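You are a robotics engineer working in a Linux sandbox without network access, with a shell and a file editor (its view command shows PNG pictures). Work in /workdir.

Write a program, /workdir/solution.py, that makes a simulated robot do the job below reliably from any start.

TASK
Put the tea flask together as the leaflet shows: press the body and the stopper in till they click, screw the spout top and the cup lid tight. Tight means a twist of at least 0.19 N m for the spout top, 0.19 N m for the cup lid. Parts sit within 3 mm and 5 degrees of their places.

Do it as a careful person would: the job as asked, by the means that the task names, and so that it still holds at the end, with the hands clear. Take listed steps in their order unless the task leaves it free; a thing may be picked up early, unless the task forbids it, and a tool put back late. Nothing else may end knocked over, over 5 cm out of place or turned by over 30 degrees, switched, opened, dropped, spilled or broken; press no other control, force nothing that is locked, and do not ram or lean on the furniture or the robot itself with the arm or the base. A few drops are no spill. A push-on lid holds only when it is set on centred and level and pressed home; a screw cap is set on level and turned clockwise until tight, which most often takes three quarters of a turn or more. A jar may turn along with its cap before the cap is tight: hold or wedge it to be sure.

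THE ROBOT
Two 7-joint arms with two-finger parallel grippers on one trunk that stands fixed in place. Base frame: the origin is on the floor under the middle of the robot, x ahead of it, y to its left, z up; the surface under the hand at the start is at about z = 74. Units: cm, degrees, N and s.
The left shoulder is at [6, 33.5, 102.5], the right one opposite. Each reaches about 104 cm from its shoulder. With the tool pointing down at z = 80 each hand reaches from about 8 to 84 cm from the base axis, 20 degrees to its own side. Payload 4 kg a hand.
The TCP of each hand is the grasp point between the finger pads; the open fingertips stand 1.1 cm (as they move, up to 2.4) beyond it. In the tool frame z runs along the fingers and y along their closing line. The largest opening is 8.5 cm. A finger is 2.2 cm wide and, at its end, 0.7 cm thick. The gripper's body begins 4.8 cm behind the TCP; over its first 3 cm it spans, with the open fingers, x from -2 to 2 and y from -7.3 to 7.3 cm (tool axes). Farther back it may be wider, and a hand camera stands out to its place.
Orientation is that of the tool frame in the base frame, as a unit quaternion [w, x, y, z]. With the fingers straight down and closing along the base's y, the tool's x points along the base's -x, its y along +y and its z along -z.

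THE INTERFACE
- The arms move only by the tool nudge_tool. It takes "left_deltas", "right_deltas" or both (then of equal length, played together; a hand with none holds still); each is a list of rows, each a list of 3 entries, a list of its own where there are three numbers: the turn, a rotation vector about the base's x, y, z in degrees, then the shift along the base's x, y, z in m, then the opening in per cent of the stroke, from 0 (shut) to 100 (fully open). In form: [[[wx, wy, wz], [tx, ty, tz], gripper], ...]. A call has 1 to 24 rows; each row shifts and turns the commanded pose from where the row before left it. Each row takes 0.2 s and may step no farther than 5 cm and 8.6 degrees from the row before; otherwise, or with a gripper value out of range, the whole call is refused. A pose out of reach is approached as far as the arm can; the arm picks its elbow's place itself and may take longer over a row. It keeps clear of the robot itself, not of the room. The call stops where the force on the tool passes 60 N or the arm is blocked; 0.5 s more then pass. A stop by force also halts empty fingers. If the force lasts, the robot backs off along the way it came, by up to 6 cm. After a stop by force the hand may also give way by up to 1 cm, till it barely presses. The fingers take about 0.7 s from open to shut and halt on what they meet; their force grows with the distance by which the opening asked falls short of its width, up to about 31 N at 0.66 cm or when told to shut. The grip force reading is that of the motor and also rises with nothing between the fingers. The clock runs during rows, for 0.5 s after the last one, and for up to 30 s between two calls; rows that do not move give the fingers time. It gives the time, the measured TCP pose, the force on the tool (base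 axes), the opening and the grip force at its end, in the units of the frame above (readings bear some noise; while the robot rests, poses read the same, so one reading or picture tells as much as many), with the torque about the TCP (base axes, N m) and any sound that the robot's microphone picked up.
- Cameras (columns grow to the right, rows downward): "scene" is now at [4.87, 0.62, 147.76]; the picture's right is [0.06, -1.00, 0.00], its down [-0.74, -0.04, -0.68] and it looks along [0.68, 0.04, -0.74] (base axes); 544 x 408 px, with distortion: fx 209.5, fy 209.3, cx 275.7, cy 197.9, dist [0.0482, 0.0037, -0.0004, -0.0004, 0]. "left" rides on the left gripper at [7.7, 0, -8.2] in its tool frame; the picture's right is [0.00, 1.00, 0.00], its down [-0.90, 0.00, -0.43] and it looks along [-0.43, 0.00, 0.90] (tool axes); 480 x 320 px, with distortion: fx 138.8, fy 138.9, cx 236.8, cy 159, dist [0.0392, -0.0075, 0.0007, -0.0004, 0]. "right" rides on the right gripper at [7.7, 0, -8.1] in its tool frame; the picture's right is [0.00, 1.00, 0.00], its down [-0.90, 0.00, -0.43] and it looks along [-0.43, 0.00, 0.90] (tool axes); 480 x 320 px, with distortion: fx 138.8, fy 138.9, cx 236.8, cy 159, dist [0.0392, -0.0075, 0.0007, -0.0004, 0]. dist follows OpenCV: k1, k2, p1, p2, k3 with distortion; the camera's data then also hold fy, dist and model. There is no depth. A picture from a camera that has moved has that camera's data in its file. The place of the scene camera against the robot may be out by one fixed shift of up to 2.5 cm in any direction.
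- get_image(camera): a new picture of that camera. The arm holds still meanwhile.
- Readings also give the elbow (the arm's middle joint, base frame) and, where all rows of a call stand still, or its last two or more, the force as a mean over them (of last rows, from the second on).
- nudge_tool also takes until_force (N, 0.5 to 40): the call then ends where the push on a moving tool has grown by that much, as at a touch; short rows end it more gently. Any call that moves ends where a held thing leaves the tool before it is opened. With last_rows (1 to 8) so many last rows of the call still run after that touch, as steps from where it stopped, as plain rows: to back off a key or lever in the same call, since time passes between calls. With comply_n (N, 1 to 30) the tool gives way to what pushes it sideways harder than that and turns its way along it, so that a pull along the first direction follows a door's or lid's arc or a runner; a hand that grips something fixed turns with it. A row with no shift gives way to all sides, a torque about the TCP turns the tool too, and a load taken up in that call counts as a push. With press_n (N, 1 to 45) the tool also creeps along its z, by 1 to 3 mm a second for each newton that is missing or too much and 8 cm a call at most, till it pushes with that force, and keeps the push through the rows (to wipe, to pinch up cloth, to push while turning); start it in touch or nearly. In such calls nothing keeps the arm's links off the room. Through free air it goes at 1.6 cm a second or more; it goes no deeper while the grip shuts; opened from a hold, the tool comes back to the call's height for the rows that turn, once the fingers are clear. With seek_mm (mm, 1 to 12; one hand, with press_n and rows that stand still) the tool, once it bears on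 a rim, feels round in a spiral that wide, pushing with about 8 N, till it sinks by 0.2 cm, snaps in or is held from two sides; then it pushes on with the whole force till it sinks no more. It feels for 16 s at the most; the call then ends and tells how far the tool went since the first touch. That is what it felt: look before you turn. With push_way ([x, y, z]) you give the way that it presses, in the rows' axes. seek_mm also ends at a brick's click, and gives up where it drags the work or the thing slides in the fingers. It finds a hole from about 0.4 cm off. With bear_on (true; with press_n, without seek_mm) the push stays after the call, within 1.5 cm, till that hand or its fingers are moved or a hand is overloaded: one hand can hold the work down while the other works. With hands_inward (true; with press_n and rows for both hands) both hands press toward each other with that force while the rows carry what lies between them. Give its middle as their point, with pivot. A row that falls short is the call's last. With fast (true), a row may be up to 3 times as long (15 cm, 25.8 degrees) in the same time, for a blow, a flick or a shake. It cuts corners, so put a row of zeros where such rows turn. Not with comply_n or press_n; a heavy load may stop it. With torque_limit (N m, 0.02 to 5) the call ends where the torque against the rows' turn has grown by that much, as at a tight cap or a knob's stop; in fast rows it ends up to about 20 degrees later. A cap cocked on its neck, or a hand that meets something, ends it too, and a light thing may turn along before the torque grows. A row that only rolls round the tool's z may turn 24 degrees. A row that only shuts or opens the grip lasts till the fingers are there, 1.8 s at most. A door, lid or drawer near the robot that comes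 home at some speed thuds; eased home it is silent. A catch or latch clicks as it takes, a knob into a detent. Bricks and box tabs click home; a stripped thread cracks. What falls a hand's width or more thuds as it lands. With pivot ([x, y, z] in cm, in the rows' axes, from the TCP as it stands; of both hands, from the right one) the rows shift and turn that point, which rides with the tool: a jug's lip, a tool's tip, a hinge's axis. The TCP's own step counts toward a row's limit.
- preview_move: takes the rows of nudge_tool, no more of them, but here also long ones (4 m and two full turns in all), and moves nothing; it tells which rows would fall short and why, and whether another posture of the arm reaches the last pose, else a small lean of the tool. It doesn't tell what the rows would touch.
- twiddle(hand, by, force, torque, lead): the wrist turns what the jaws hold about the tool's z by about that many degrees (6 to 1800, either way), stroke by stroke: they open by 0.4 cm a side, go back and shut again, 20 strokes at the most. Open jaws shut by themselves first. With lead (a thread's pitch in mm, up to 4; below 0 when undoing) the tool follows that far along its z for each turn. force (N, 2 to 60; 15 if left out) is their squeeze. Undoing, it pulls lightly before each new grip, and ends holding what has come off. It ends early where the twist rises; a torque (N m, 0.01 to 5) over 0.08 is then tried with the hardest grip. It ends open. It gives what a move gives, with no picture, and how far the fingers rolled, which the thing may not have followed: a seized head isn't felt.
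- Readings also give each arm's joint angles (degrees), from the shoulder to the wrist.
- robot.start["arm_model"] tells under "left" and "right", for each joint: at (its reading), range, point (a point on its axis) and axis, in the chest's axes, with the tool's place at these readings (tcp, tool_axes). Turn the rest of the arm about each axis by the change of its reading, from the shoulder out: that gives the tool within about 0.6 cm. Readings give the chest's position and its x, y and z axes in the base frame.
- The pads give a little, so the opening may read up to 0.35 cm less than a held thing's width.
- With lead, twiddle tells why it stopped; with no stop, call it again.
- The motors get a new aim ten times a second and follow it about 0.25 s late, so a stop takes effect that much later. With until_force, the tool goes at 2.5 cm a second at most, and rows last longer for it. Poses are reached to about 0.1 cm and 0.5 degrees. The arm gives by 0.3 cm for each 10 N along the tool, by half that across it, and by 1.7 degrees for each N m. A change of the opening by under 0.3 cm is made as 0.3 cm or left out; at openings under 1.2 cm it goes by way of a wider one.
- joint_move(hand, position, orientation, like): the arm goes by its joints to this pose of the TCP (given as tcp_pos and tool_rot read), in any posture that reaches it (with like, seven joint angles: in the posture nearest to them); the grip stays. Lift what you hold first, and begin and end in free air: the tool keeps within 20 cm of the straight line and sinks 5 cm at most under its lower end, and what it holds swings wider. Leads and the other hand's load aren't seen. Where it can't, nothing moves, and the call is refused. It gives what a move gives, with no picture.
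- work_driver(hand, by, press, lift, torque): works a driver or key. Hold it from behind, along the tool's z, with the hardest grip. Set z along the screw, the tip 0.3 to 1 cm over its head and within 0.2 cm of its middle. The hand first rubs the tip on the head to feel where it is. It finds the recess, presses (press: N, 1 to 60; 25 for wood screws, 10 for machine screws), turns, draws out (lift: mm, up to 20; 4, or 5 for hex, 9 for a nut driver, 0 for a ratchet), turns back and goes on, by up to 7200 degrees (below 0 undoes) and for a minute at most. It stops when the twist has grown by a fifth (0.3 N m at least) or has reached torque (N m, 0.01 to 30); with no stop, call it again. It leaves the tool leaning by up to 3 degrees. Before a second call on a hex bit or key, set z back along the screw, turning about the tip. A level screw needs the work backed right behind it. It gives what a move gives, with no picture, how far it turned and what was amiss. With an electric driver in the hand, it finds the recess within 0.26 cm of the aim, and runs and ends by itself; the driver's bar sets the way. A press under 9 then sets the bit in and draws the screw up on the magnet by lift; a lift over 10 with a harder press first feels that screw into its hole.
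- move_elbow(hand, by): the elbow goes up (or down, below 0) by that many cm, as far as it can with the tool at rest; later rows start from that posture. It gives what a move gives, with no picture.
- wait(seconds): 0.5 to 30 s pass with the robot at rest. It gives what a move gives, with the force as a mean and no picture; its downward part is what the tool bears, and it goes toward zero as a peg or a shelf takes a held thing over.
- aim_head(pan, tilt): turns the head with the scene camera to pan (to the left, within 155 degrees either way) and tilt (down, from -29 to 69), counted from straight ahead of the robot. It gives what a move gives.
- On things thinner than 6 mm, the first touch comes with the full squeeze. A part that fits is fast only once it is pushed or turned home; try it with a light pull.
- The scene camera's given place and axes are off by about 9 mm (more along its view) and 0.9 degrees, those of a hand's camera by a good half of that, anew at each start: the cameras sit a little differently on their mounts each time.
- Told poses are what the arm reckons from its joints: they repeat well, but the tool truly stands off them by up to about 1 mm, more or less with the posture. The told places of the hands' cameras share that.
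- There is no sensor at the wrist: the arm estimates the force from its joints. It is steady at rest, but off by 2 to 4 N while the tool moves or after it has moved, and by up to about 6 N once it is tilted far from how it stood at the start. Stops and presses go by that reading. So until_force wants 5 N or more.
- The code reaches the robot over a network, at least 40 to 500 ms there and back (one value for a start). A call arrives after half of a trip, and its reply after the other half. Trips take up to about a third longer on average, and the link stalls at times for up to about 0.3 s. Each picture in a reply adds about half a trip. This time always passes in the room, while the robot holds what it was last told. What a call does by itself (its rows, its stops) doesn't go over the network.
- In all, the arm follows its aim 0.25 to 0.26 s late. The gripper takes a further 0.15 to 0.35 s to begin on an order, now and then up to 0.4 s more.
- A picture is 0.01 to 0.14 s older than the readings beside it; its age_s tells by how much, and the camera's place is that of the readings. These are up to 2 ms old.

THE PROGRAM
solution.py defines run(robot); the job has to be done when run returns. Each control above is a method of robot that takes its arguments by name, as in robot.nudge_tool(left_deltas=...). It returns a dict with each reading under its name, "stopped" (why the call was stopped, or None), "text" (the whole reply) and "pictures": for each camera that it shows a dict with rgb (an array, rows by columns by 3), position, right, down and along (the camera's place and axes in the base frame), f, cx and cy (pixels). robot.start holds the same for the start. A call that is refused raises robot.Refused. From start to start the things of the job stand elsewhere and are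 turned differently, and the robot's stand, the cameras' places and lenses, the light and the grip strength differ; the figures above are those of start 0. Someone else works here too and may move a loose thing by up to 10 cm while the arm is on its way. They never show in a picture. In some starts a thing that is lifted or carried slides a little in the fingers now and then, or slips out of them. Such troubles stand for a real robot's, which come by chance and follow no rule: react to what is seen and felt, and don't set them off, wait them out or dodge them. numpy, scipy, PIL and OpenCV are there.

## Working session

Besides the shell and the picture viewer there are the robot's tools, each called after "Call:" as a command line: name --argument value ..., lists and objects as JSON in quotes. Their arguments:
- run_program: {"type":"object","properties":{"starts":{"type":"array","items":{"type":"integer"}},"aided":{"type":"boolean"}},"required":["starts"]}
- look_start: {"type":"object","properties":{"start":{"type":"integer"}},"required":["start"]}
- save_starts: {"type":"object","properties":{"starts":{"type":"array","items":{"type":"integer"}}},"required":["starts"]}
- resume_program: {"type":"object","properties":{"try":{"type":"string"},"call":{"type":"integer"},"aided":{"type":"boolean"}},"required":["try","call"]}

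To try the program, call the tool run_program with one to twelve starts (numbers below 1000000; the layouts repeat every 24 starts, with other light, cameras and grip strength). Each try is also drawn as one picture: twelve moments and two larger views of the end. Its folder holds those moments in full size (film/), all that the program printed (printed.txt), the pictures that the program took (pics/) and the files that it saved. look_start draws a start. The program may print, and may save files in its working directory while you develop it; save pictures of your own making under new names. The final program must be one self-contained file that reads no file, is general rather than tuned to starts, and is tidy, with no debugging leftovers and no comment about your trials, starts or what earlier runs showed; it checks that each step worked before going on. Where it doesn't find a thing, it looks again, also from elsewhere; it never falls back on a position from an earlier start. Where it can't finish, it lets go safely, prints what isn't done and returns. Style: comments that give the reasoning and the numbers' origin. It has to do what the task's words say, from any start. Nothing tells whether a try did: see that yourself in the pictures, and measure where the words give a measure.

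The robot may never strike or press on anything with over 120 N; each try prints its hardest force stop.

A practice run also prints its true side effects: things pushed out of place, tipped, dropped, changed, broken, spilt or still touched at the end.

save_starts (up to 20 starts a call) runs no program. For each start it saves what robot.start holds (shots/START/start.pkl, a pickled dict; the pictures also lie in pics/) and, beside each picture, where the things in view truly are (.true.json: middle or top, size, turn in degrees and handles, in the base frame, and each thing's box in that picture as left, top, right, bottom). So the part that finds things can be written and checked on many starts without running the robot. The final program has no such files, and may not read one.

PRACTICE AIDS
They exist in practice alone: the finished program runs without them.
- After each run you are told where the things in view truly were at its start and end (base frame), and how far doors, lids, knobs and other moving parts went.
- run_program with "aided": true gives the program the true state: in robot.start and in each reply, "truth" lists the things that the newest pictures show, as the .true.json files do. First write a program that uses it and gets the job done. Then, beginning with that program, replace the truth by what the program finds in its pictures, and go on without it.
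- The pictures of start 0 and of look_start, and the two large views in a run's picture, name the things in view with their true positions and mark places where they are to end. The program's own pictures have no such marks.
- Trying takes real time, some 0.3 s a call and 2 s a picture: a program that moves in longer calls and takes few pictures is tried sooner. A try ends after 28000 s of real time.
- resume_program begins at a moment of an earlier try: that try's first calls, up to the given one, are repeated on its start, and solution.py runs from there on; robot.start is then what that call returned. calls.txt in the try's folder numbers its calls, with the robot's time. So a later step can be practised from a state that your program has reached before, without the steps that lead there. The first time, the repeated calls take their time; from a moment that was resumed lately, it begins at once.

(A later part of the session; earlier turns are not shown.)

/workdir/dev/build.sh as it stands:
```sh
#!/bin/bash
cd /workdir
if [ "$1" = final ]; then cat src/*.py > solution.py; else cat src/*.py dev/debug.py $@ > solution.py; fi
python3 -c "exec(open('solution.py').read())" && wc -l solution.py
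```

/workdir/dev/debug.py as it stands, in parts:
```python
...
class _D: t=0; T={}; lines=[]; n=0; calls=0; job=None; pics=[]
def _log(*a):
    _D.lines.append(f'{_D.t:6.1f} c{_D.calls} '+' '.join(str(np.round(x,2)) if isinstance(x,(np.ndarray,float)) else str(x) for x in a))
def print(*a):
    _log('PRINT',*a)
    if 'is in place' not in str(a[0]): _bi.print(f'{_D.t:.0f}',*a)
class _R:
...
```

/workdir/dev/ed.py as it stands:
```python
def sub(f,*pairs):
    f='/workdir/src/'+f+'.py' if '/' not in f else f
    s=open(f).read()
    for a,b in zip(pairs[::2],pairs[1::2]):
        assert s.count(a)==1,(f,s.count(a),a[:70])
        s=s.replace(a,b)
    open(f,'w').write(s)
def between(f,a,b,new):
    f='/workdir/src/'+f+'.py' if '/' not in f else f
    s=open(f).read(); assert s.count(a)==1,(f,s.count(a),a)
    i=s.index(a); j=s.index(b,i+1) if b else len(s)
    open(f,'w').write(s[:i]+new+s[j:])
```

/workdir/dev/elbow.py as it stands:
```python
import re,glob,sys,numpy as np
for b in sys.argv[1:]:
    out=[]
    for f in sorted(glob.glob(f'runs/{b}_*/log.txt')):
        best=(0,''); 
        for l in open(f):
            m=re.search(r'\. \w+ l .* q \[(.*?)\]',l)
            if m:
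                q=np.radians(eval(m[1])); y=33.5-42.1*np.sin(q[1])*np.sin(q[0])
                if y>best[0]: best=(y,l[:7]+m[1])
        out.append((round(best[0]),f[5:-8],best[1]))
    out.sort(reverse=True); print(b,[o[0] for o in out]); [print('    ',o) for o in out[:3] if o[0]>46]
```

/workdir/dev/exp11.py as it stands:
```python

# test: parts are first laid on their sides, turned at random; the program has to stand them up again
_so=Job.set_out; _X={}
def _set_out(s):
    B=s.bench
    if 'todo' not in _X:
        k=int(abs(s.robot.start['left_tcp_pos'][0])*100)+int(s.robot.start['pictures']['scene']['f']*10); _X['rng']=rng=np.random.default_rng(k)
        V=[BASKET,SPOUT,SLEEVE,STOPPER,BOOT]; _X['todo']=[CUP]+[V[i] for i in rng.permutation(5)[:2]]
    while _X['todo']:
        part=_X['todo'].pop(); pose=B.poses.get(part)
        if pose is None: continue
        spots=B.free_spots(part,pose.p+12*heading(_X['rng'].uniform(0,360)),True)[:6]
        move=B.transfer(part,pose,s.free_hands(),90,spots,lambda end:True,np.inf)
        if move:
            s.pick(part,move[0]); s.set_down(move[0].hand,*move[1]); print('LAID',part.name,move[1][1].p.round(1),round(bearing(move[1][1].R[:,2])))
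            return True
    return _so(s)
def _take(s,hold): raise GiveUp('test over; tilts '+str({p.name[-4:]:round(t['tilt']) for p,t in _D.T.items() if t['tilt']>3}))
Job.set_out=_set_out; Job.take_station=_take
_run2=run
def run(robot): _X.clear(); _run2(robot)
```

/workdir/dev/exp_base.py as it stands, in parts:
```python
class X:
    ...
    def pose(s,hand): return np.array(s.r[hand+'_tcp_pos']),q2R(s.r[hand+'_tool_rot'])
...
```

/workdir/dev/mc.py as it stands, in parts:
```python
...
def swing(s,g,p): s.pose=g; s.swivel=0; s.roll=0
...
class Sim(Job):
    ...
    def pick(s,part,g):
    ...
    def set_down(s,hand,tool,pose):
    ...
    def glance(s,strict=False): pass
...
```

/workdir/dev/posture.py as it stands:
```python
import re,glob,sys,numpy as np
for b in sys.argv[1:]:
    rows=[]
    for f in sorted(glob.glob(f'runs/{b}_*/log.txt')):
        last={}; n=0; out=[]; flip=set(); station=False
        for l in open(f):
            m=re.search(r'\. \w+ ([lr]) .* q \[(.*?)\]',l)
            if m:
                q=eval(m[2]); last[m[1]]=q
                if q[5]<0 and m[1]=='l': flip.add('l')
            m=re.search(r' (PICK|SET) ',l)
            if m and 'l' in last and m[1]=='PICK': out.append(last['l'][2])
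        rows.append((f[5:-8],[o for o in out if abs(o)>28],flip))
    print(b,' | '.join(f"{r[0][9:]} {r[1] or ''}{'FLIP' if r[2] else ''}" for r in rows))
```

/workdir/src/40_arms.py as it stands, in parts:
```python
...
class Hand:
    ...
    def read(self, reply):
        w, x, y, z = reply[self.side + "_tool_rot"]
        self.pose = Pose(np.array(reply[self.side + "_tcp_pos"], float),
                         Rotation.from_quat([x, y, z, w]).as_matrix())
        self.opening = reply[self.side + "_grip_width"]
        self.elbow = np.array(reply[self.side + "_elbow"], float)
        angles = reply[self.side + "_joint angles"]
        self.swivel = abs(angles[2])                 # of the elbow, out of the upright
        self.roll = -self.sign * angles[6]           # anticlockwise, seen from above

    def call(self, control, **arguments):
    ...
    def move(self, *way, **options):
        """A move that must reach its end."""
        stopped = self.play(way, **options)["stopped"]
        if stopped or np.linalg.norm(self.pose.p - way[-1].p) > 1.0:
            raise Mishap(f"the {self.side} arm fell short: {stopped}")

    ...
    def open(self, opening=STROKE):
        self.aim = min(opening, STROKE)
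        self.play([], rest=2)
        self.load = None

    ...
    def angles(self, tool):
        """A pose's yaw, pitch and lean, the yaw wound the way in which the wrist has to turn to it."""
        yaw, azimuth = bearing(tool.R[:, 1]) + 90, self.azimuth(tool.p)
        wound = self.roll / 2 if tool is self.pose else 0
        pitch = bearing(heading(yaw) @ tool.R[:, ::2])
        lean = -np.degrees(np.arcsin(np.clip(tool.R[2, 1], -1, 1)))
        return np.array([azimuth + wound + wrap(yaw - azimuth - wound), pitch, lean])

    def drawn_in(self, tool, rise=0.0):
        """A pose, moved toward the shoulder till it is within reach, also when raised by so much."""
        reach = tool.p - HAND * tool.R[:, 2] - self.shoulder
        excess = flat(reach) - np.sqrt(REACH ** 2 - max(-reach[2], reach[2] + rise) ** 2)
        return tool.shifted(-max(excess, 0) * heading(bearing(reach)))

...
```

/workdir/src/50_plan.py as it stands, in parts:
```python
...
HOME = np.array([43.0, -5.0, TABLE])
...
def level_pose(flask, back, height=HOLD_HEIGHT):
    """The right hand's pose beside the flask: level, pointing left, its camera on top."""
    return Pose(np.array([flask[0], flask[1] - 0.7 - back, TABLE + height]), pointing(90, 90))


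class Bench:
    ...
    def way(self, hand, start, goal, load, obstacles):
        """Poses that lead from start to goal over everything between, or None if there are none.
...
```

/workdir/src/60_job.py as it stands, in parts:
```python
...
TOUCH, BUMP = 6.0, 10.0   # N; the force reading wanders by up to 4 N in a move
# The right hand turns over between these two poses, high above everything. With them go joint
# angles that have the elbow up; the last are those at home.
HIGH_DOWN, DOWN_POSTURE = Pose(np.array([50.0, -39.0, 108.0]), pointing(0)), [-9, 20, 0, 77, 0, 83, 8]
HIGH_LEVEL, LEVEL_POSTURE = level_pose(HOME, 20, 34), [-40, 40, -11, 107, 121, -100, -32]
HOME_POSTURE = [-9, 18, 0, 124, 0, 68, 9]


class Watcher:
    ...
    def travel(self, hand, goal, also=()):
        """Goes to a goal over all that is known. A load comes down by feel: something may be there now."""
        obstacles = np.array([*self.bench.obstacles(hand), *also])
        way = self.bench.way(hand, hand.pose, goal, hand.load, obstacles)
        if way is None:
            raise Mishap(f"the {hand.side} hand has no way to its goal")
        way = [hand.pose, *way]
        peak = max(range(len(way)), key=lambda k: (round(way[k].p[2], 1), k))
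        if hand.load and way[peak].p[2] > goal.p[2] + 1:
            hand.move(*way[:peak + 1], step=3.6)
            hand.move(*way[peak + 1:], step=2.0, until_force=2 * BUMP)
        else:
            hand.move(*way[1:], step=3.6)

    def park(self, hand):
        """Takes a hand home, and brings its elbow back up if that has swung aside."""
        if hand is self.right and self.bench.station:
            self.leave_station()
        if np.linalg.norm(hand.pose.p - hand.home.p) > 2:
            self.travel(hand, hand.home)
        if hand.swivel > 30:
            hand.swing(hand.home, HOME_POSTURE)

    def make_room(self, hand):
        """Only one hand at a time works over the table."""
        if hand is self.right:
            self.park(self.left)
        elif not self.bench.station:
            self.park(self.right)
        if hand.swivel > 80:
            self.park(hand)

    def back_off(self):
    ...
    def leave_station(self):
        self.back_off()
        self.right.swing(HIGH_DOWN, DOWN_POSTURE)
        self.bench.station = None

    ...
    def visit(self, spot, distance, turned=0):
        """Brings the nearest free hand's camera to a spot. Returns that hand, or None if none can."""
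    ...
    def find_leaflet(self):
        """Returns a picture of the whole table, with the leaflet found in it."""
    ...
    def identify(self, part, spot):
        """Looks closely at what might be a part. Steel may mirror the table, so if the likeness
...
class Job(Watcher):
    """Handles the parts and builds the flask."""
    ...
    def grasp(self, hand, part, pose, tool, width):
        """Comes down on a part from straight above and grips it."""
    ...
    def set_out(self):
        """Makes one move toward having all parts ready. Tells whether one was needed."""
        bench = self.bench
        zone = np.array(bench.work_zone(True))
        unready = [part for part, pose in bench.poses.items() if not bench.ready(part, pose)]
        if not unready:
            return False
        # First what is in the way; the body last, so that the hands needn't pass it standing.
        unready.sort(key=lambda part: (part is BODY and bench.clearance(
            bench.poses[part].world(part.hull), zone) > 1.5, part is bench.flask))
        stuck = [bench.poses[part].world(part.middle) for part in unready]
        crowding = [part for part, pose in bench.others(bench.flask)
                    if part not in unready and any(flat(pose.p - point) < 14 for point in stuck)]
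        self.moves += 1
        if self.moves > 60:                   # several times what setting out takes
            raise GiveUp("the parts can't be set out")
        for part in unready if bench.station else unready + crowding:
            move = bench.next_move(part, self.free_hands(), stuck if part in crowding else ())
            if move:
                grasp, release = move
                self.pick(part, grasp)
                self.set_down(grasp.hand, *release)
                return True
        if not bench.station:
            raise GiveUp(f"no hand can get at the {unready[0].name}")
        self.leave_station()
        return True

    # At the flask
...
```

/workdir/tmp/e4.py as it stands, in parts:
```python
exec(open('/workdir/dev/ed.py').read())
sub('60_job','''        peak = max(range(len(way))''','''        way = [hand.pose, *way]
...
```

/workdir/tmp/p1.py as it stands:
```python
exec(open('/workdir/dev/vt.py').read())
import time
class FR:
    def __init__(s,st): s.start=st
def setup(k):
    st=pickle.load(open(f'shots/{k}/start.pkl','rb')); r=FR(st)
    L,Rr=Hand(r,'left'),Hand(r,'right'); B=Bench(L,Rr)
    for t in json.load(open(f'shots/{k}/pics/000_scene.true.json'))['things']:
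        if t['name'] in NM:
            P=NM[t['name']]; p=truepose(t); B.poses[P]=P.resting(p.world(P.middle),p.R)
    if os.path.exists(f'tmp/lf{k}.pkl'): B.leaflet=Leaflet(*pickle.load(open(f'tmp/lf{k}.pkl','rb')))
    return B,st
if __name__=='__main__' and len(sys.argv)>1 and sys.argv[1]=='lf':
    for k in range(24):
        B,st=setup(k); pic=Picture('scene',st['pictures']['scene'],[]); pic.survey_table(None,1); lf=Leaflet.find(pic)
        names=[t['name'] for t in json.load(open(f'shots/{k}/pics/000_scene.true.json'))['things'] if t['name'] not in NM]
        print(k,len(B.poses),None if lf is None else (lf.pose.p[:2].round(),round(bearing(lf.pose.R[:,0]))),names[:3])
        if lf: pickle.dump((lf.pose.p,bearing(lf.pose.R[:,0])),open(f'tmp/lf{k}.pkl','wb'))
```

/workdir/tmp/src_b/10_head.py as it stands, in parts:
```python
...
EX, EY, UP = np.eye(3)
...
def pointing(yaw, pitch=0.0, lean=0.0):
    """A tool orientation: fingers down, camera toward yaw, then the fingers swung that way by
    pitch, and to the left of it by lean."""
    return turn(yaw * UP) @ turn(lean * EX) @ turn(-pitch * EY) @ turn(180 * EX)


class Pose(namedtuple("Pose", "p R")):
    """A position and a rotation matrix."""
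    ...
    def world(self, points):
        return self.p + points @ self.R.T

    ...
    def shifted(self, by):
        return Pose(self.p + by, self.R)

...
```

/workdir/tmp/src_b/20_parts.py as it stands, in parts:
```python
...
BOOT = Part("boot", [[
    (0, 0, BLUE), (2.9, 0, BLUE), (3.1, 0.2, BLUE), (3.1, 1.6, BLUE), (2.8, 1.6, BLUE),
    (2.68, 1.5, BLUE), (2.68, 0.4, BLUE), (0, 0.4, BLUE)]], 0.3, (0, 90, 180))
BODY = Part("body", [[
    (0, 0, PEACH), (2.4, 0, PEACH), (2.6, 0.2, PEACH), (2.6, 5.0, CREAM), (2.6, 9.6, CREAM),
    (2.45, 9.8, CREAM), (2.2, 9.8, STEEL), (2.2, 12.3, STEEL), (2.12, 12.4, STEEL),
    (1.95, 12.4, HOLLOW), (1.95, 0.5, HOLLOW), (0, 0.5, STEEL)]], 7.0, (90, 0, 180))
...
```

```bash
cd /workdir; cp -r src tmp/src_c; grep -n 'swivel' src/*.py dev/mc.py; grep -n 'joint_move\|joint angles' dev/mc.py; cat > /tmp/e.py <<'E'
exec(open('/workdir/dev/ed.py').read())
sub('40_arms',
'''        self.swivel = abs(angles[2])                 # of the elbow, out of the upright
''','''        self.swivel = -self.sign * angles[2]         # of the elbow, outward from the upright
        self.flipped = angles[5] < 0                 # the wrist has passed through straight
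''')
sub('60_job',
'''        obstacles = np.array([*self.bench.obstacles(hand), *also])
''','''        if hand is self.left and hand.swivel > 45:        # that elbow would stay out, and meet the wall
            hand.call("move_elbow", hand=hand.side, by=25)
        obstacles = np.array([*self.bench.obstacles(hand), *also])
''',
'''    def park(self, hand):
''','''    def unflip(self, hand):
        """The plans count on the wrist's being bent the usual way. Only a move by the joints bends it
        back, and the tool swings wide in that, so it is made high up."""
        if hand.flipped:
            hand.move(hand.drawn_in(hand.pose.shifted(max(0, 103 - hand.pose.p[2]) * UP)), step=3.0)
            hand.swing(*HIGH_DOWN[hand.side])

    def park(self, hand):
''',
'''            self.leave_station()
        if np.linalg.norm(hand.pose.p - hand.home.p) > 2:
            self.travel(hand, hand.home)
        if hand.swivel > 30:
''','''            self.leave_station()
        self.unflip(hand)
        if np.linalg.norm(hand.pose.p - hand.home.p) > 2:
            self.travel(hand, hand.home)
        if abs(hand.swivel) > 30:
''',
'''        if hand.swivel > 80:
            self.park(hand)
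''','''        if abs(hand.swivel) > 80 or hand.flipped:
            self.park(hand)
''',
'''# The right hand turns over between these two poses, high above everything. With them go joint
# angles that have the elbow up; the last are those at home.
HIGH_DOWN, DOWN_POSTURE = Pose(np.array([50.0, -39.0, 108.0]), pointing(0)), [-9, 20, 0, 77, 0, 83, 8]
HIGH_LEVEL, LEVEL_POSTURE = level_pose(HOME, 20, 34), [-40, 40, -11, 107, 121, -100, -32]
HOME_POSTURE = [-9, 18, 0, 124, 0, 68, 9]
''','''# The hands turn over in these poses, high above everything and away from the wall. With them go
# joint angles that have the elbow up; the last are those at home.
HIGH_LEFT, LEFT_POSTURE = Pose(np.array([50.0, 15.0, 108.0]), pointing(-23)), [23, 24, 0, 70, 0, 86, 0]
HIGH_DOWN, DOWN_POSTURE = Pose(np.array([50.0, -39.0, 108.0]), pointing(0)), [-9, 20, 0, 77, 0, 83, 8]
HIGH_LEVEL, LEVEL_POSTURE = level_pose(HOME, 20, 34), [-40, 40, -11, 107, 121, -100, -32]
HOME_POSTURE = [-9, 18, 0, 124, 0, 68, 9]
''',
'''            hand.swing(*HIGH_DOWN[hand.side])
''','''            hand.swing(*((HIGH_LEFT, LEFT_POSTURE) if hand is self.left else (HIGH_DOWN, DOWN_POSTURE)))
''',
'''                grasp, release = move
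                self.pick(part, grasp)
                self.set_down(grasp.hand, *release)
                return True
''','''                grasp, release = move
                small_and_tipped = part not in (BODY, bench.flask) or part is BOOT
                small_and_tipped &= bench.poses[part].tilt > 20
                self.pick(part, grasp)
                self.set_down(grasp.hand, *release)
                if small_and_tipped:          # its two ends may have been mistaken for each other
                    self.identify(part, release[1].world(part.middle))
                return True
''')
sub('60_job','''                small_and_tipped = part not in (BODY, bench.flask) or part is BOOT
                small_and_tipped &= bench.poses[part].tilt > 20
''','''                small_and_tipped = part.height < BODY.height and bench.poses[part].tilt > 20
''')
E
python3 /tmp/e.py; dev/build.sh dev/exp11.py; awk 'length>110' src/*.py; cat dev/mc.py | head -80
```

```text
src/40_arms.py:48:        self.swivel = abs(angles[2])                 # of the elbow, out of the upright
src/60_job.py:86:        if hand.swivel > 30:
src/60_job.py:95:        if hand.swivel > 80:
dev/mc.py:29:def swing(s,g,p): s.pose=g; s.swivel=0; s.roll=0
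2108 solution.py
"""Planner stress test on a stand-in robot: mc.py first last step mode   (mode 0 plain, 1 mover, 2 mover+drops)"""
__name__='x'
exec(open('/workdir/tmp/p1.py').read())
import builtins,traceback
class W: pass
def play(s,way,step=4.0,rest=1,**o):
    for p in way:
        if len(way)>3 and s.strain(p)==np.inf and np.linalg.norm(p.p-s.home.p)>14: W.bad.append((s.side[0],*p.p.round(),*np.round(s.angles(p))))
        s.pose=p
    y=s.angles(Pose(*s.pose))[0]-s.azimuth(s.pose.p); s.roll=y
    if s.load and s.aim==0 and len(way)>3 and W.mode>=2 and W.rng.random()<0.07:
        P=s.load.part; at=way[W.rng.integers(len(way))]; s.pose=at
        for _ in range(200):
            tilt=P.tilts[W.rng.integers(len(P.tilts))]; q=P.resting(at.p+W.rng.normal(0,5,3),leaning(W.rng.uniform(0,360),tilt))
            if free(P,q,0.6): break
        W.true[P]=q; s.opening=0; W.ev.append(f'DROP {P.name[-4:]} {q.world(P.middle)[:2].round()} t{tilt} y{bearing(q.R[:,0]):.0f}')
        raise Mishap('slipped')
    return {'stopped':'snap' if o.get('until_force')==PRESS else None}
def free(P,q,gap):
    B=W.job.bench; rows=[[-50,150,200,150,100,200],[25,-155,200,-155,100,100]]
    for o,p in W.true.items():
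        if o is not P: rows+=o.footprints(p)
    if B.flask in B.poses and B.flask is not BOOT: rows+=B.flask.footprints(B.poses[B.flask])
    if B.station: rows+=B.work_zone(False)[:1]
    h=q.world(P.hull); h[:,2]=TABLE
    return B.gaps(h,np.array(rows))[0].min()>gap and h[:,0].min()>30 and h[:,0].max()<100
def close(s,w): s.aim=0; s.opening=w; return True
def opn(s,o=STROKE): s.aim=s.opening=min(o,STROKE); s.load=None
def swing(s,g,p): s.pose=g; s.swivel=0; s.roll=0
def feel(s,depth,step,force):
    if force==PRESS: s.clicked=True; return 0
    s.pose=s.pose.shifted(-depth*UP); return 0
Hand.play,Hand.close,Hand.open,Hand.swing,Hand.feel_down=play,close,opn,swing,feel
Hand.twist=lambda s,by,t:'rose to the torque'
def fit_edges(pic,part,pose,*a,**k): return Fit(pose,1,1,None)
def likeness(*a,**k): return 1
class Sim(Job):
    def take(s,c): return None
    def survey(s):
        for h in (s.left,s.right): h.swing(h.home,None)
        for P,q in W.true.items(): s.record(P,q,0.2)
        s.surveyed=True
    def look(s,hand,target=None):
        q=W.true[target]
        if flat(q.p-s.bench.poses[target].p)>3: s.lose(target,s.bench.poses[target].p); return False
        s.bench.poses[target]=q; return True
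    def search(s,part):
        if part not in W.true: s.perched=s.on_axis(JOINTS[part].seat); del s.lost[part]; return
        s.visit(W.true[part].world(part.middle),10+part.height/2); s.record(part,W.true[part],0.3)
    def pick(s,part,g):
        W.picks+=1
        if W.mode>=1 and W.picks==W.when:
            q0=W.true[part]
            for _ in range(200):
                q=part.resting(q0.world(part.middle)+W.rng.uniform(4,10)*heading(W.rng.uniform(0,360)),leaning(W.rng.uniform(-30,30))@q0.R)
                if free(part,q,1.5): W.true[part]=q; W.ev.append(f'MOVE {part.name[-4:]} {q.world(part.middle)[:2].round()}'); break
        W.ev.append(f'{part.name[-4:]}{g.hand.side[0].upper()}{g.hand.angles(g.tool)[1]:.0f}'+(f'${g.cost:.1f}' if g.cost>2 else '')); W.cost=max(W.cost,g.cost)
        super().pick(part,g); del W.true[part]
    def set_down(s,hand,tool,pose):
        P=hand.load.part
        W.ev[-1]+=f'>{pose.p[0]:.0f},{pose.p[1]:.0f}'+(f't{pose.tilt:.0f}' if pose.tilt>5 else '')
        s.travel(hand,tool.shifted(1.8*UP))
        tilt=min(P.tilts,key=lambda t:abs(t-pose.tilt)) if pose.tilt>60 else 0
        W.true[P]=P.resting(pose.world(P.middle)+W.rng.normal(0,0.15,3),leaning(bearing(pose.R[:,2 if 20<tilt<160 else 0])+W.rng.normal(0,2),tilt))
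        m=W.mode; W.mode=0
        try: super().set_down(hand,tool,pose)
        finally: W.mode=m
    def glance(s,strict=False): pass
    def sight_flask(s,part): pass
    def sight_load(s): return True
    def add(s,part):
        W.true.pop(part,None); super().add(part)
def print(*a):
    if 'in place' not in str(a[0]) and 'slipped' not in str(a[0]) and "isn't where" not in str(a[0]): W.ev.append('!'+str(a[0]))
def trial(n,mode):
    k=n%24; B,st=setup(k); W.rng=np.random.default_rng(n); W.mode=mode; W.ev=[]; W.bad=[]; W.picks=0; W.cost=0; W.when=W.rng.integers(1,14)
    r=FR(st); r.Refused=KeyError; job=W.job=Sim(r); lf=B.leaflet or Leaflet([88,0],0); t0=time.process_time()
    job.bench.leaflet=Leaflet(lf.pose.p+W.rng.uniform(-1,1,3)*[1,2,0],bearing(lf.pose.R[:,0])+W.rng.choice([-3,0,0,3]))
    W.true={P:P.resting(q.world(P.middle)+W.rng.normal(0,0.1,3),leaning(W.rng.normal(0,1.5))@q.R) for P,q in B.poses.items()}
    try: job.work(); res='ok'
```

```bash
cd /workdir; cat > /tmp/e.py <<'E'
exec(open('/workdir/dev/ed.py').read())
sub('60_job','''                grasp, release = move
                small_and_tipped = part.height < BODY.height and bench.poses[part].tilt > 20
                self.pick(part, grasp)
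                self.set_down(grasp.hand, *release)
                if small_and_tipped:          # its two ends may have been mistaken for each other
                    self.identify(part, release[1].world(part.middle))
''','''                grasp, (tool, pose) = move
                righted = bench.poses[part].tilt > 60 > pose.tilt
                self.pick(part, grasp)
                self.set_down(grasp.hand, tool, pose)
                if righted and part.height < BODY.height:      # lying, a short part's ends look alike
                    self.identify(part, pose.world(part.middle))
''')
sub('dev/mc.py','s.swivel=0; s.roll=0','s.swivel=0; s.roll=0; s.flipped=False','    def glance(s,strict=False): pass\n','    def glance(s,strict=False): pass\n    def identify(s,part,spot): s.visit(spot,10+part.height/2)\n')
E
python3 /tmp/e.py; dev/build.sh dev/exp11.py; awk 'length>110' src/*.py
```

```text
2108 solution.py
```

Call:
run_program --starts '[3002,3019,3012]' --aided true

```text
start 3002: the program ran to its end; ended at 507 s after 204 calls; force stops 0; side effects: none; picture: runs/039_start3002/film.png
truly, at the start (base frame, cm): flask boot middle [72.9, 2.5, 74.8], turned 90.0 degrees; cork sleeve middle [47.1, 15.0, 76.4], turned 176.0 degrees; carry ring middle [51.0, 33.6, 74.4], turned 109.0 degrees; tea basket middle [77.0, -19.9, 77.0], turned -64.0 degrees; strainer lid middle [64.6, -8.3, 75.0], turned 34.0 degrees; flask body middle [72.4, 17.5, 76.6], turned 110.0 degrees; spout top middle [57.0, 4.0, 76.8], turned -41.0 degrees; stopper middle [60.0, -33.6, 75.0], turned 36.0 degrees; cup lid middle [64.3, -19.7, 76.4], turned 88.0 degrees
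truly, at the end (base frame, cm): flask boot middle [42.9, -5.1, 74.8], turned 139.0 degrees; cork sleeve middle [46.5, 5.7, 76.4], turned 76.0 degrees; carry ring middle [51.0, 33.6, 74.4], turned 109.0 degrees; tea basket middle [60.0, 25.1, 77.0], turned 100.0 degrees; strainer lid middle [58.5, -6.6, 75.0], turned 58.0 degrees; flask body middle [66.0, 16.0, 80.2], turned -116.0 degrees; spout top middle [57.0, 4.0, 76.8], turned -41.0 degrees; stopper middle [43.5, 14.3, 75.0], turned 81.0 degrees; cup lid middle [54.0, 15.9, 76.4], turned -67.0 degrees
144 LAID cork sleeve [45.1  6.1 77. ] -118
186 LAID tea basket [ 44.5 -11.2  76.1] 34
228 LAID cup lid [56.8 15.4 76.7] 166
507 stopped: test over; tilts {}; not done: body, cork sleeve, carry ring, tea basket, strainer lid, spout top, stopper, cup lid
cpu 50 pics 51 calls 204

start 3019: the program ran to its end; ended at 505 s after 213 calls; force stops 0; side effects: none; picture: runs/039_start3019/film.png
truly, at the start (base frame, cm): flask boot middle [52.7, 16.7, 74.8], turned 58.0 degrees; cork sleeve middle [66.2, 2.0, 76.4], turned 69.0 degrees; carry ring middle [54.2, 7.2, 74.4], turned 175.0 degrees; tea basket middle [55.9, -6.0, 77.0], turned 113.0 degrees; strainer lid middle [47.2, -12.8, 75.0], turned -28.0 degrees; flask body middle [70.4, 18.7, 76.6], turned 55.0 degrees; spout top middle [84.0, 21.8, 76.8], turned 63.0 degrees; stopper middle [62.6, -17.6, 75.0], turned -30.0 degrees; cup lid middle [65.3, -10.5, 76.4], turned 10.0 degrees; leaflet middle [94.3, -10.2, 87.3], turned -91.0 degrees
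truly, at the end (base frame, cm): flask boot middle [42.9, -4.9, 74.8], turned 118.0 degrees; cork sleeve middle [66.2, 2.0, 76.4], turned 69.0 degrees; carry ring middle [54.2, 7.2, 74.4], turned 175.0 degrees; tea basket middle [56.0, -5.9, 77.0], turned 116.0 degrees; strainer lid middle [39.2, 9.9, 75.0], turned -16.0 degrees; flask body middle [67.6, 22.0, 80.2], turned -100.0 degrees; spout top middle [66.2, 34.0, 76.8], turned 112.0 degrees; stopper middle [46.5, 14.4, 75.0], turned 4.0 degrees; cup lid middle [57.2, 19.0, 76.4], turned -116.0 degrees
129 LAID boot [44.4  1.7 77.1] -121
149 the tea basket slipped out of the fingers
201 LAID cup lid [59.9 19.2 76.7] -174
505 stopped: test over; tilts {}; not done: body, cork sleeve, carry ring, tea basket, strainer lid, spout top, stopper, cup lid
cpu 54 pics 53 calls 213

start 3012: the program ran to its end; ended at 574 s after 244 calls; force stops 0; side effects: none; picture: runs/039_start3012/film.png
truly, at the start (base frame, cm): flask boot middle [69.7, 7.5, 74.8], turned 98.0 degrees; cork sleeve middle [79.7, 15.9, 76.4], turned -137.0 degrees; carry ring middle [61.1, -1.9, 74.4], turned -6.0 degrees; tea basket middle [48.0, -16.1, 77.0], turned -132.0 degrees; strainer lid middle [69.4, 17.2, 75.0], turned 134.0 degrees; flask body middle [92.0, 36.7, 76.6], turned 12.0 degrees; spout top middle [76.2, -14.0, 76.8], turned 92.0 degrees; stopper middle [57.1, 11.2, 75.0], turned -21.0 degrees; cup lid middle [65.6, -10.5, 76.4], turned 108.0 degrees
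truly, at the end (base frame, cm): flask boot middle [43.0, -4.9, 74.8], turned -31.0 degrees; cork sleeve middle [64.5, 26.4, 76.4], turned -135.0 degrees; carry ring middle [61.1, -1.9, 74.4], turned -6.0 degrees; tea basket middle [40.5, 11.4, 77.0], turned -115.0 degrees; strainer lid middle [69.4, 17.2, 75.0], turned 134.0 degrees; flask body middle [49.5, 25.2, 80.2], turned -116.0 degrees; spout top middle [66.1, 7.0, 76.8], turned 111.0 degrees; stopper middle [57.1, 11.2, 75.0], turned -21.0 degrees; cup lid middle [50.9, 3.8, 76.4], turned -146.0 degrees
148 LAID cork sleeve [62.9 23.8 77. ] -174
188 LAID boot [50.2 16.8 77.1] -102
228 LAID cup lid [47.3  4.6 76.7] -60
574 stopped: test over; tilts {}; not done: body, cork sleeve, carry ring, tea basket, strainer lid, spout top, stopper, cup lid
cpu 58 pics 61 calls 244
```

```bash
cd /workdir; python3 dev/posture.py 039; python3 dev/elbow.py 039; for r in runs/039*; do echo $r; grep -B2 -A2 'move_ ' $r/log.txt | grep -v 'locate\| pic' | cut -c1-220; grep 'joint ' $r/log.txt | cut -c1-150; done
```

```text
039 3002 [54] | 3012 [61, 48] | 3019 [57, 36]
039 [39, 37, 35]
runs/039_start3002
 161.0 c62    . nudge l 4  [76.47, -19.02, 83.6] F [-1.3, -1.6, -0.4] w 4.21 q [13, 79, -62, 46, 57, 34, 6]  
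 161.0 c62 SET [ 44.46 -11.19  76.1 ] 90 [ 34. -45.  -0.]
 165.2 c63    . move_ l 0 {'by': 25} [76.46, -19.03, 83.6] F [0.1, -0.4, 1.6] w 4.21 q [27, 68, -7, 47, -29, 28, 50]  ['left hand out of reach, approached as far as the arm can: row 1']
 168.1 c64    . nudge l 11  [66.03, -13.76, 88.04] F [0.6, -0.6, 0.9] w 4.21 q [44, 68, 30, 24, -26, 80, -10]  
 178.1 c65    . nudge l 19 {'until_force': 20.0} [50.83, -7.0, 78.71] F [0.2, 1.3, -0.1] w 4.21 q [29, 75, 17, 41, -51, 97, -45]  
   8.4 c1    . joint l 0  [22.5, 39.03, 90.97] F [1.4, 0.4, -0.1] w 8.51 q [-6, 18, 5, 124, 5, 68, 9]  
  17.0 c3    . joint r 0  [22.5, -38.98, 91.0] F [0.8, 2.2, -1.8] w 8.51 q [-10, 18, 2, 124, 5, 68, 8]  
 194.2 c72    . joint l 0  [22.53, 38.98, 90.98] F [-0.3, 0.9, -1.7] w 8.51 q [-7, 18, 5, 124, 5, 68, 9]  
 505.5 c203    . joint l 0  [22.5, 39.02, 91.0] F [-0.6, 0.4, -1.2] w 8.51 q [-8, 18, 4, 124, 5, 68, 8]  
runs/039_start3012
   7.6 c1    . joint l 0  [22.51, 38.95, 91.0] F [-1.3, 3.0, 0.9] w 8.53 q [-9, 18, 2, 124, 5, 68, 8]  
  16.2 c3    . joint r 0  [22.48, -39.01, 90.96] F [3.4, 1.4, 2.4] w 8.53 q [-8, 18, 4, 124, 5, 68, 9]  
 196.5 c72    . joint l 0  [22.48, 39.02, 90.99] F [-4.3, 3.2, 2.0] w 8.53 q [-8, 18, 4, 124, 5, 68, 9]  
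 572.8 c243    . joint l 0  [22.46, 39.05, 91.01] F [-3.6, 1.4, 0.5] w 8.53 q [-6, 18, 6, 124, 5, 68, 9]  
runs/039_start3019
   7.7 c1    . joint l 0  [22.47, 38.97, 91.02] F [1.3, 0.0, 1.3] w 8.51 q [-10, 18, 1, 124, 6, 68, 8]  
  16.1 c3    . joint r 0  [22.48, -38.98, 91.04] F [-2.5, -2.8, -0.7] w 8.51 q [-7, 18, 5, 124, 5, 68, 9]  
```

```bash
cd /workdir; cat > dev/exp12.py <<'E'


# test: the wrist is flipped on purpose, then the hand is parked
def run(robot):
    _D.lines=[]; _D.T={}; _D.n=0; _D.calls=0; _D.pics=[]; _D.t=0
    job=Job(_R(robot))
    for h in (job.left,job.right): h.swing(h.home,HOME_POSTURE)
    job.find_leaflet()
    cases=[((42.4,-5.5,86),(34,60,0),[86,63,20,83,-137,-66,43]),((67,21,90),(69,60,0),[28,63,-17,60,-111,-93,52]),
           ((50,33,86),(60,60,0),[28,63,-17,60,-111,-93,52]),((70,-5,86),(-30,52,0),[35,63,0,60,-160,-20,160])]
    for h in (job.left,job.right):
        for p,a,q in cases:
            g=h.sign; P=Pose(np.array([p[0],g*p[1],p[2]],float),pointing(g*a[0],a[1],g*a[2])); q=[x*(g if i%2==0 else 1) for i,x in enumerate(q)]
            try:
                job.travel(h,Pose(np.array([50.,15*g,108]),pointing(-23*g)))
                h.swing(P.shifted(14*UP),q); h.move(P)
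                _log('CASE',h.side,p,'flipped',h.flipped)
                job.park(h)
                print(h.side,p,'ok',h.flipped,h.swivel)
            except Mishap as m:
                print(h.side,p,'MISHAP',m)
        job.park(h)
    open('log.txt','w').write('\n'.join(_D.lines)+'\n')
E
dev/build.sh dev/exp12.py
```

```text
2110 solution.py
```

Call:
run_program --starts '[3002]' --aided true

```text
start 3002: the program ran to its end; ended at 242 s after 64 calls; force stops 0; side effects: none; picture: runs/040_start3002/film.png
truly, at the start (base frame, cm): flask boot middle [72.9, 2.5, 74.8], turned 90.0 degrees; cork sleeve middle [47.1, 15.0, 76.4], turned 176.0 degrees; carry ring middle [51.0, 33.6, 74.4], turned 109.0 degrees; tea basket middle [77.0, -19.9, 77.0], turned -64.0 degrees; strainer lid middle [64.6, -8.3, 75.0], turned 34.0 degrees; flask body middle [72.4, 17.5, 76.6], turned 110.0 degrees; spout top middle [57.0, 4.0, 76.8], turned -41.0 degrees; stopper middle [60.0, -33.6, 75.0], turned 36.0 degrees; cup lid middle [64.3, -19.7, 76.4], turned 88.0 degrees
truly, at the end (base frame, cm): flask boot middle [72.9, 2.5, 74.8], turned 90.0 degrees; cork sleeve middle [47.1, 15.0, 76.4], turned 176.0 degrees; carry ring middle [51.0, 33.6, 74.4], turned 109.0 degrees; tea basket middle [77.0, -19.9, 77.0], turned -64.0 degrees; strainer lid middle [64.6, -8.3, 75.0], turned 34.0 degrees; flask body middle [72.4, 17.5, 76.6], turned 110.0 degrees; spout top middle [57.0, 4.0, 76.8], turned -41.0 degrees; stopper middle [60.0, -33.6, 75.0], turned 36.0 degrees; cup lid middle [64.3, -19.7, 76.4], turned 88.0 degrees
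54 left (42.4, -5.5, 86) ok False -12.3
91 left (67, 21, 90) ok False -12.7
123 left (50, 33, 86) ok False -12.7
144 left (70, -5, 86) MISHAP the left arm refused a move: it found no way there; nothing moved
166 right (42.4, -5.5, 86) MISHAP the right arm refused a move: it found no way there; nothing moved
181 right (67, 21, 90) ok False 16.3
198 right (50, 33, 86) ok False 19.6
219 right (70, -5, 86) MISHAP the right arm refused a move: it found no way there; nothing moved
```

```bash
cd /workdir; cut -c1-200 runs/040_start3002/log.txt | grep -v ' pic'; python3 dev/elbow.py 040
```

```text
   8.4 c1    . joint l 0  [22.5, 39.03, 90.97] F [1.4, 0.4, -0.1] w 8.51 q [-6, 18, 5, 124, 5, 68, 9]  
   9.4 c2    . nudge l 2  [22.51, 39.03, 90.97] F [1.2, 0.5, -0.2] w 8.51 q [-6, 18, 5, 124, 5, 68, 9]  
  17.0 c3    . joint r 0  [22.5, -38.98, 91.0] F [0.8, 2.2, -1.8] w 8.51 q [-10, 18, 2, 124, 5, 68, 8]  
  18.0 c4    . nudge r 2  [22.5, -38.97, 91.0] F [0.8, 2.2, -1.9] w 8.51 q [-10, 18, 2, 124, 6, 68, 8]  
  19.3 c5    . aim_h r 0  [22.5, -38.97, 91.0] F [0.7, 2.1, -1.7] w 8.51 q [-10, 18, 2, 124, 6, 68, 8]  
  24.5 c7    . nudge l 17  [50.01, 15.01, 108.01] F [-0.8, 1.3, 0.7] w 8.51 q [17, 23, -8, 71, 3, 86, -2]  
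  33.8 c8    . joint l 0  [42.43, -5.51, 99.99] F [-0.1, -0.1, 0.5] w 8.51 q [85, 44, 17, 80, -134, -81, 57]  
  34.9 c9    . nudge l 2  [42.41, -5.51, 100.0] F [-0.1, -0.1, 0.5] w 8.51 q [85, 44, 17, 80, -134, -81, 57]  
  36.5 c10    . nudge l 5  [42.38, -5.43, 85.98] F [-1.3, -1.6, 0.0] w 8.51 q [84, 57, 17, 84, -134, -70, 45]  
  36.5 c10 CASE left (42.4, -5.5, 86) flipped True
  38.6 c11    . nudge l 7  [42.37, -5.46, 103.02] F [-1.6, 0.0, -1.0] w 8.51 q [84, 42, 16, 78, -133, -84, 60]  
  48.7 c12    . joint l 0  [50.0, 14.99, 108.01] F [-1.1, -0.1, -0.6] w 8.51 q [22, 22, 0, 72, 0, 85, 1]  
  49.8 c13    . nudge l 2  [50.01, 14.99, 107.99] F [-1.0, -0.3, -0.6] w 8.51 q [22, 22, 0, 72, 0, 85, 1]  
  53.8 c14    . nudge l 17  [22.52, 38.96, 90.97] F [-0.7, 0.7, 0.0] w 8.51 q [-1, 18, 12, 124, 3, 68, 11]  
  53.8 c14 PRINT left (42.4, -5.5, 86) ok False -12.3
  57.9 c15    . nudge l 17  [50.02, 15.0, 107.97] F [-0.5, 0.0, -0.2] w 8.51 q [21, 23, -2, 72, 0, 86, 0]  
  71.1 c16    . joint l 0  [66.97, 20.99, 103.99] F [-2.4, 0.3, 0.3] w 8.51 q [28, 54, -19, 54, -110, -101, 65]  
  72.1 c17    . nudge l 2  [66.98, 21.0, 104.0] F [-2.4, 0.2, 0.4] w 8.51 q [28, 53, -19, 54, -110, -101, 65]  
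  73.8 c18    . nudge l 5  [67.03, 21.0, 89.93] F [-1.4, -0.3, 0.4] w 8.51 q [28, 63, -17, 61, -110, -93, 51]  
  73.8 c18 CASE left (67, 21, 90) flipped True
  75.7 c19    . nudge l 6  [67.01, 20.99, 103.17] F [0.3, -0.9, 0.3] w 8.51 q [29, 54, -18, 55, -111, -100, 64]  
  85.8 c20    . joint l 0  [50.0, 15.06, 107.98] F [-0.2, -0.6, 1.2] w 8.51 q [22, 22, 0, 72, 0, 85, 1]  
  86.9 c21    . nudge l 2  [50.0, 14.91, 107.94] F [-0.6, 0.2, 1.3] w 8.51 q [22, 23, 0, 72, 0, 85, 1]  
  91.0 c22    . nudge l 17  [22.5, 39.03, 91.11] F [-0.7, 0.1, 0.5] w 8.51 q [0, 18, 13, 124, 3, 68, 12]  
  91.0 c22 PRINT left (67, 21, 90) ok False -12.7
  95.0 c23    . nudge l 17  [49.99, 15.01, 107.99] F [-2.3, 2.5, 0.6] w 8.51 q [21, 23, -1, 72, 1, 86, 0]  
 103.8 c24    . joint l 0  [50.02, 32.96, 100.02] F [-0.3, -1.2, 0.4] w 8.51 q [35, 26, -3, 115, -114, -72, 40]  
 104.9 c25    . nudge l 2  [50.03, 33.04, 100.0] F [-0.4, -1.0, -0.7] w 8.51 q [35, 27, -2, 114, -114, -72, 41]  
 106.8 c26    . nudge l 5  [50.0, 32.98, 85.96] F [-1.8, -0.4, -0.3] w 8.51 q [36, 46, -1, 119, -105, -64, 16]  
 106.8 c26 CASE left (50, 33, 86) flipped True
 108.8 c27    . nudge l 7  [49.97, 33.01, 102.98] F [0.4, -0.9, -1.6] w 8.51 q [35, 24, -3, 113, -115, -75, 45]  
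 117.7 c28    . joint l 0  [50.01, 14.98, 107.99] F [0.2, -0.4, -1.5] w 8.51 q [22, 23, 0, 72, 0, 86, 1]  
 118.8 c29    . nudge l 2  [50.01, 14.98, 107.98] F [0.1, -0.5, -1.4] w 8.51 q [22, 23, 0, 72, 0, 86, 1]  
 122.9 c30    . nudge l 17  [22.44, 39.05, 90.96] F [0.2, 2.0, 0.8] w 8.51 q [-1, 18, 13, 124, 3, 67, 12]  
 122.9 c30 PRINT left (50, 33, 86) ok False -12.7
 127.0 c31    . nudge l 17  [50.11, 14.98, 108.01] F [-1.0, 1.6, -0.9] w 8.51 q [21, 23, -1, 71, 1, 86, 0]  
 135.2 c32    . joint l 0  [69.96, -4.98, 100.03] F [0.4, -2.7, 2.4] w 8.51 q [30, 35, -2, 90, -148, -4, 148]  
 136.3 c33    . nudge l 2  [69.97, -4.99, 100.05] F [0.6, -2.8, 2.4] w 8.51 q [30, 35, -2, 90, -148, -4, 148]  
 137.9 c34    . nudge l 5  [69.98, -5.04, 86.0] F [-1.7, -1.5, 2.4] w 8.51 q [44, 50, 21, 96, -150, 20, 140]  
 137.9 c34 CASE left (70, -5, 86) flipped False
 143.4 c35    . nudge l 24  [22.48, 38.97, 91.03] F [1.2, 0.0, -0.1] w 8.51 q [-59, 37, -70, 122, -153, -78, 150]  
 144.3 c36    . nudge l 1  [22.5, 38.97, 91.03] F [1.1, 0.1, -0.1] w 8.51 q [-59, 37, -70, 122, -153, -78, 150]  
 144.3 c36 PRINT left (70, -5, 86) MISHAP the left arm refused a move: it found no way there; nothing moved
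 146.3 c37    . nudge l 6  [22.49, 38.98, 103.03] F [-1.0, 0.7, 0.3] w 8.51 q [-72, 32, -89, 110, -161, -100, 152]  
 156.6 c38    . joint l 0  [49.99, 14.98, 107.98] F [-1.2, -0.7, -0.1] w 8.51 q [22, 23, 0, 72, 0, 86, 1]  
 157.7 c39    . nudge l 2  [49.99, 14.97, 107.98] F [-1.1, -0.7, -0.1] w 8.51 q [22, 23, 0, 72, 0, 86, 1]  
 161.7 c40    . nudge l 17  [22.49, 39.02, 90.99] F [-0.8, 1.0, 1.5] w 8.51 q [-1, 18, 12, 124, 3, 68, 11]  
 165.8 c41    . nudge r 17  [50.01, -14.98, 108.01] F [-1.6, -1.3, -0.7] w 8.51 q [15, 24, -12, 71, 4, 86, -3]  
 165.8 c41 PRINT right (42.4, -5.5, 86) MISHAP the right arm refused a move: it found no way there; nothing moved
 167.8 c42    . nudge r 6  [50.0, -14.98, 108.0] F [-1.7, -1.3, -0.6] w 8.51 q [15, 24, -12, 71, 4, 86, -3]  
 173.7 c43    . joint r 0  [66.96, -20.99, 103.95] F [0.8, -1.3, -0.6] w 8.51 q [58, 62, 65, 55, 7, 79, -87]  
 174.7 c44    . nudge r 2  [66.95, -21.01, 103.97] F [0.8, -1.2, -0.8] w 8.51 q [58, 62, 65, 55, 7, 79, -87]  
 176.4 c45    . nudge r 5  [66.97, -21.01, 89.96] F [1.1, -1.9, -0.5] w 8.51 q [59, 72, 61, 63, 3, 68, -96]  
 176.4 c45 CASE right (67, 21, 90) flipped False
 181.1 c46    . nudge r 20  [22.52, -38.98, 91.04] F [0.4, 0.6, -0.5] w 8.51 q [2, 18, 16, 124, 2, 68, 13]  
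 181.1 c46 PRINT right (67, 21, 90) ok False 16.3
 185.1 c47    . nudge r 17  [50.0, -15.01, 107.96] F [-1.6, -0.8, -0.1] w 8.51 q [24, 23, 2, 72, -1, 86, 1]  
 190.8 c48    . joint r 0  [49.98, -32.99, 100.02] F [0.3, -1.5, 0.5] w 8.51 q [86, 51, 80, 117, 15, 36, -90]  
 191.9 c49    . nudge r 2  [49.99, -32.99, 100.01] F [0.1, -1.5, 0.5] w 8.51 q [86, 51, 80, 117, 15, 36, -90]  
 193.5 c50    . nudge r 5  [50.0, -33.04, 86.0] F [1.5, -2.1, -0.8] w 8.51 q [79, 67, 67, 120, 5, 22, -98]  
 193.5 c50 CASE right (50, 33, 86) flipped False
 198.4 c51    . nudge r 19  [22.52, -38.98, 91.03] F [-0.3, 1.5, 0.0] w 8.51 q [5, 18, 20, 124, 2, 68, 14]  
 198.4 c51 PRINT right (50, 33, 86) ok False 19.6
 202.5 c52    . nudge r 17  [49.98, -14.98, 108.0] F [-0.3, 1.0, -1.1] w 8.51 q [26, 22, 5, 72, -2, 86, 3]  
 209.6 c53    . joint r 0  [70.04, 4.97, 99.94] F [-1.0, -1.1, -0.6] w 8.51 q [40, 35, 14, 90, 114, -7, -119]  
 210.6 c54    . nudge r 2  [70.02, 4.99, 100.13] F [-0.9, -1.5, -0.8] w 8.51 q [40, 35, 15, 90, 114, -7, -120]  
 212.5 c55    . nudge r 5  [70.03, 5.02, 86.08] F [0.3, -2.9, 0.1] w 8.51 q [13, 53, -30, 94, 138, 24, -122]  
 212.5 c55 CASE right (70, -5, 86) flipped False
 218.5 c56    . nudge r 24  [22.42, -39.01, 90.93] F [-1.9, 0.8, -0.9] w 8.51 q [39, 31, 70, 125, 166, -70, -138]  
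 219.4 c57    . nudge r 1  [22.45, -39.0, 90.93] F [-1.9, 0.8, -1.0] w 8.51 q [39, 31, 70, 125, 166, -70, -138]  
 219.4 c57 PRINT right (70, -5, 86) MISHAP the right arm refused a move: it found no way there; nothing moved
 221.4 c58    . nudge r 6  [22.51, -39.02, 103.02] F [0.3, 1.4, -1.0] w 8.51 q [58, 23, 92, 113, 175, -92, -140]  
 236.7 c59    . joint r 0  [49.97, -39.03, 108.01] F [1.2, -0.6, -0.5] w 8.51 q [-9, 18, -2, 78, 1, 83, 7]  
 237.8 c60    . nudge r 2  [49.98, -38.96, 108.01] F [1.3, -0.2, -0.9] w 8.51 q [-9, 18, -2, 78, 0, 84, 8]  
 242.0 c61    . nudge r 18  [22.47, -39.03, 91.02] F [-0.1, 0.6, 0.1] w 8.51 q [-11, 18, 0, 124, 6, 68, 7]  
040 [55]
     (55, '040_start3002', ' 143.4 -59, 37, -70, 122, -153, -78, 150')
```

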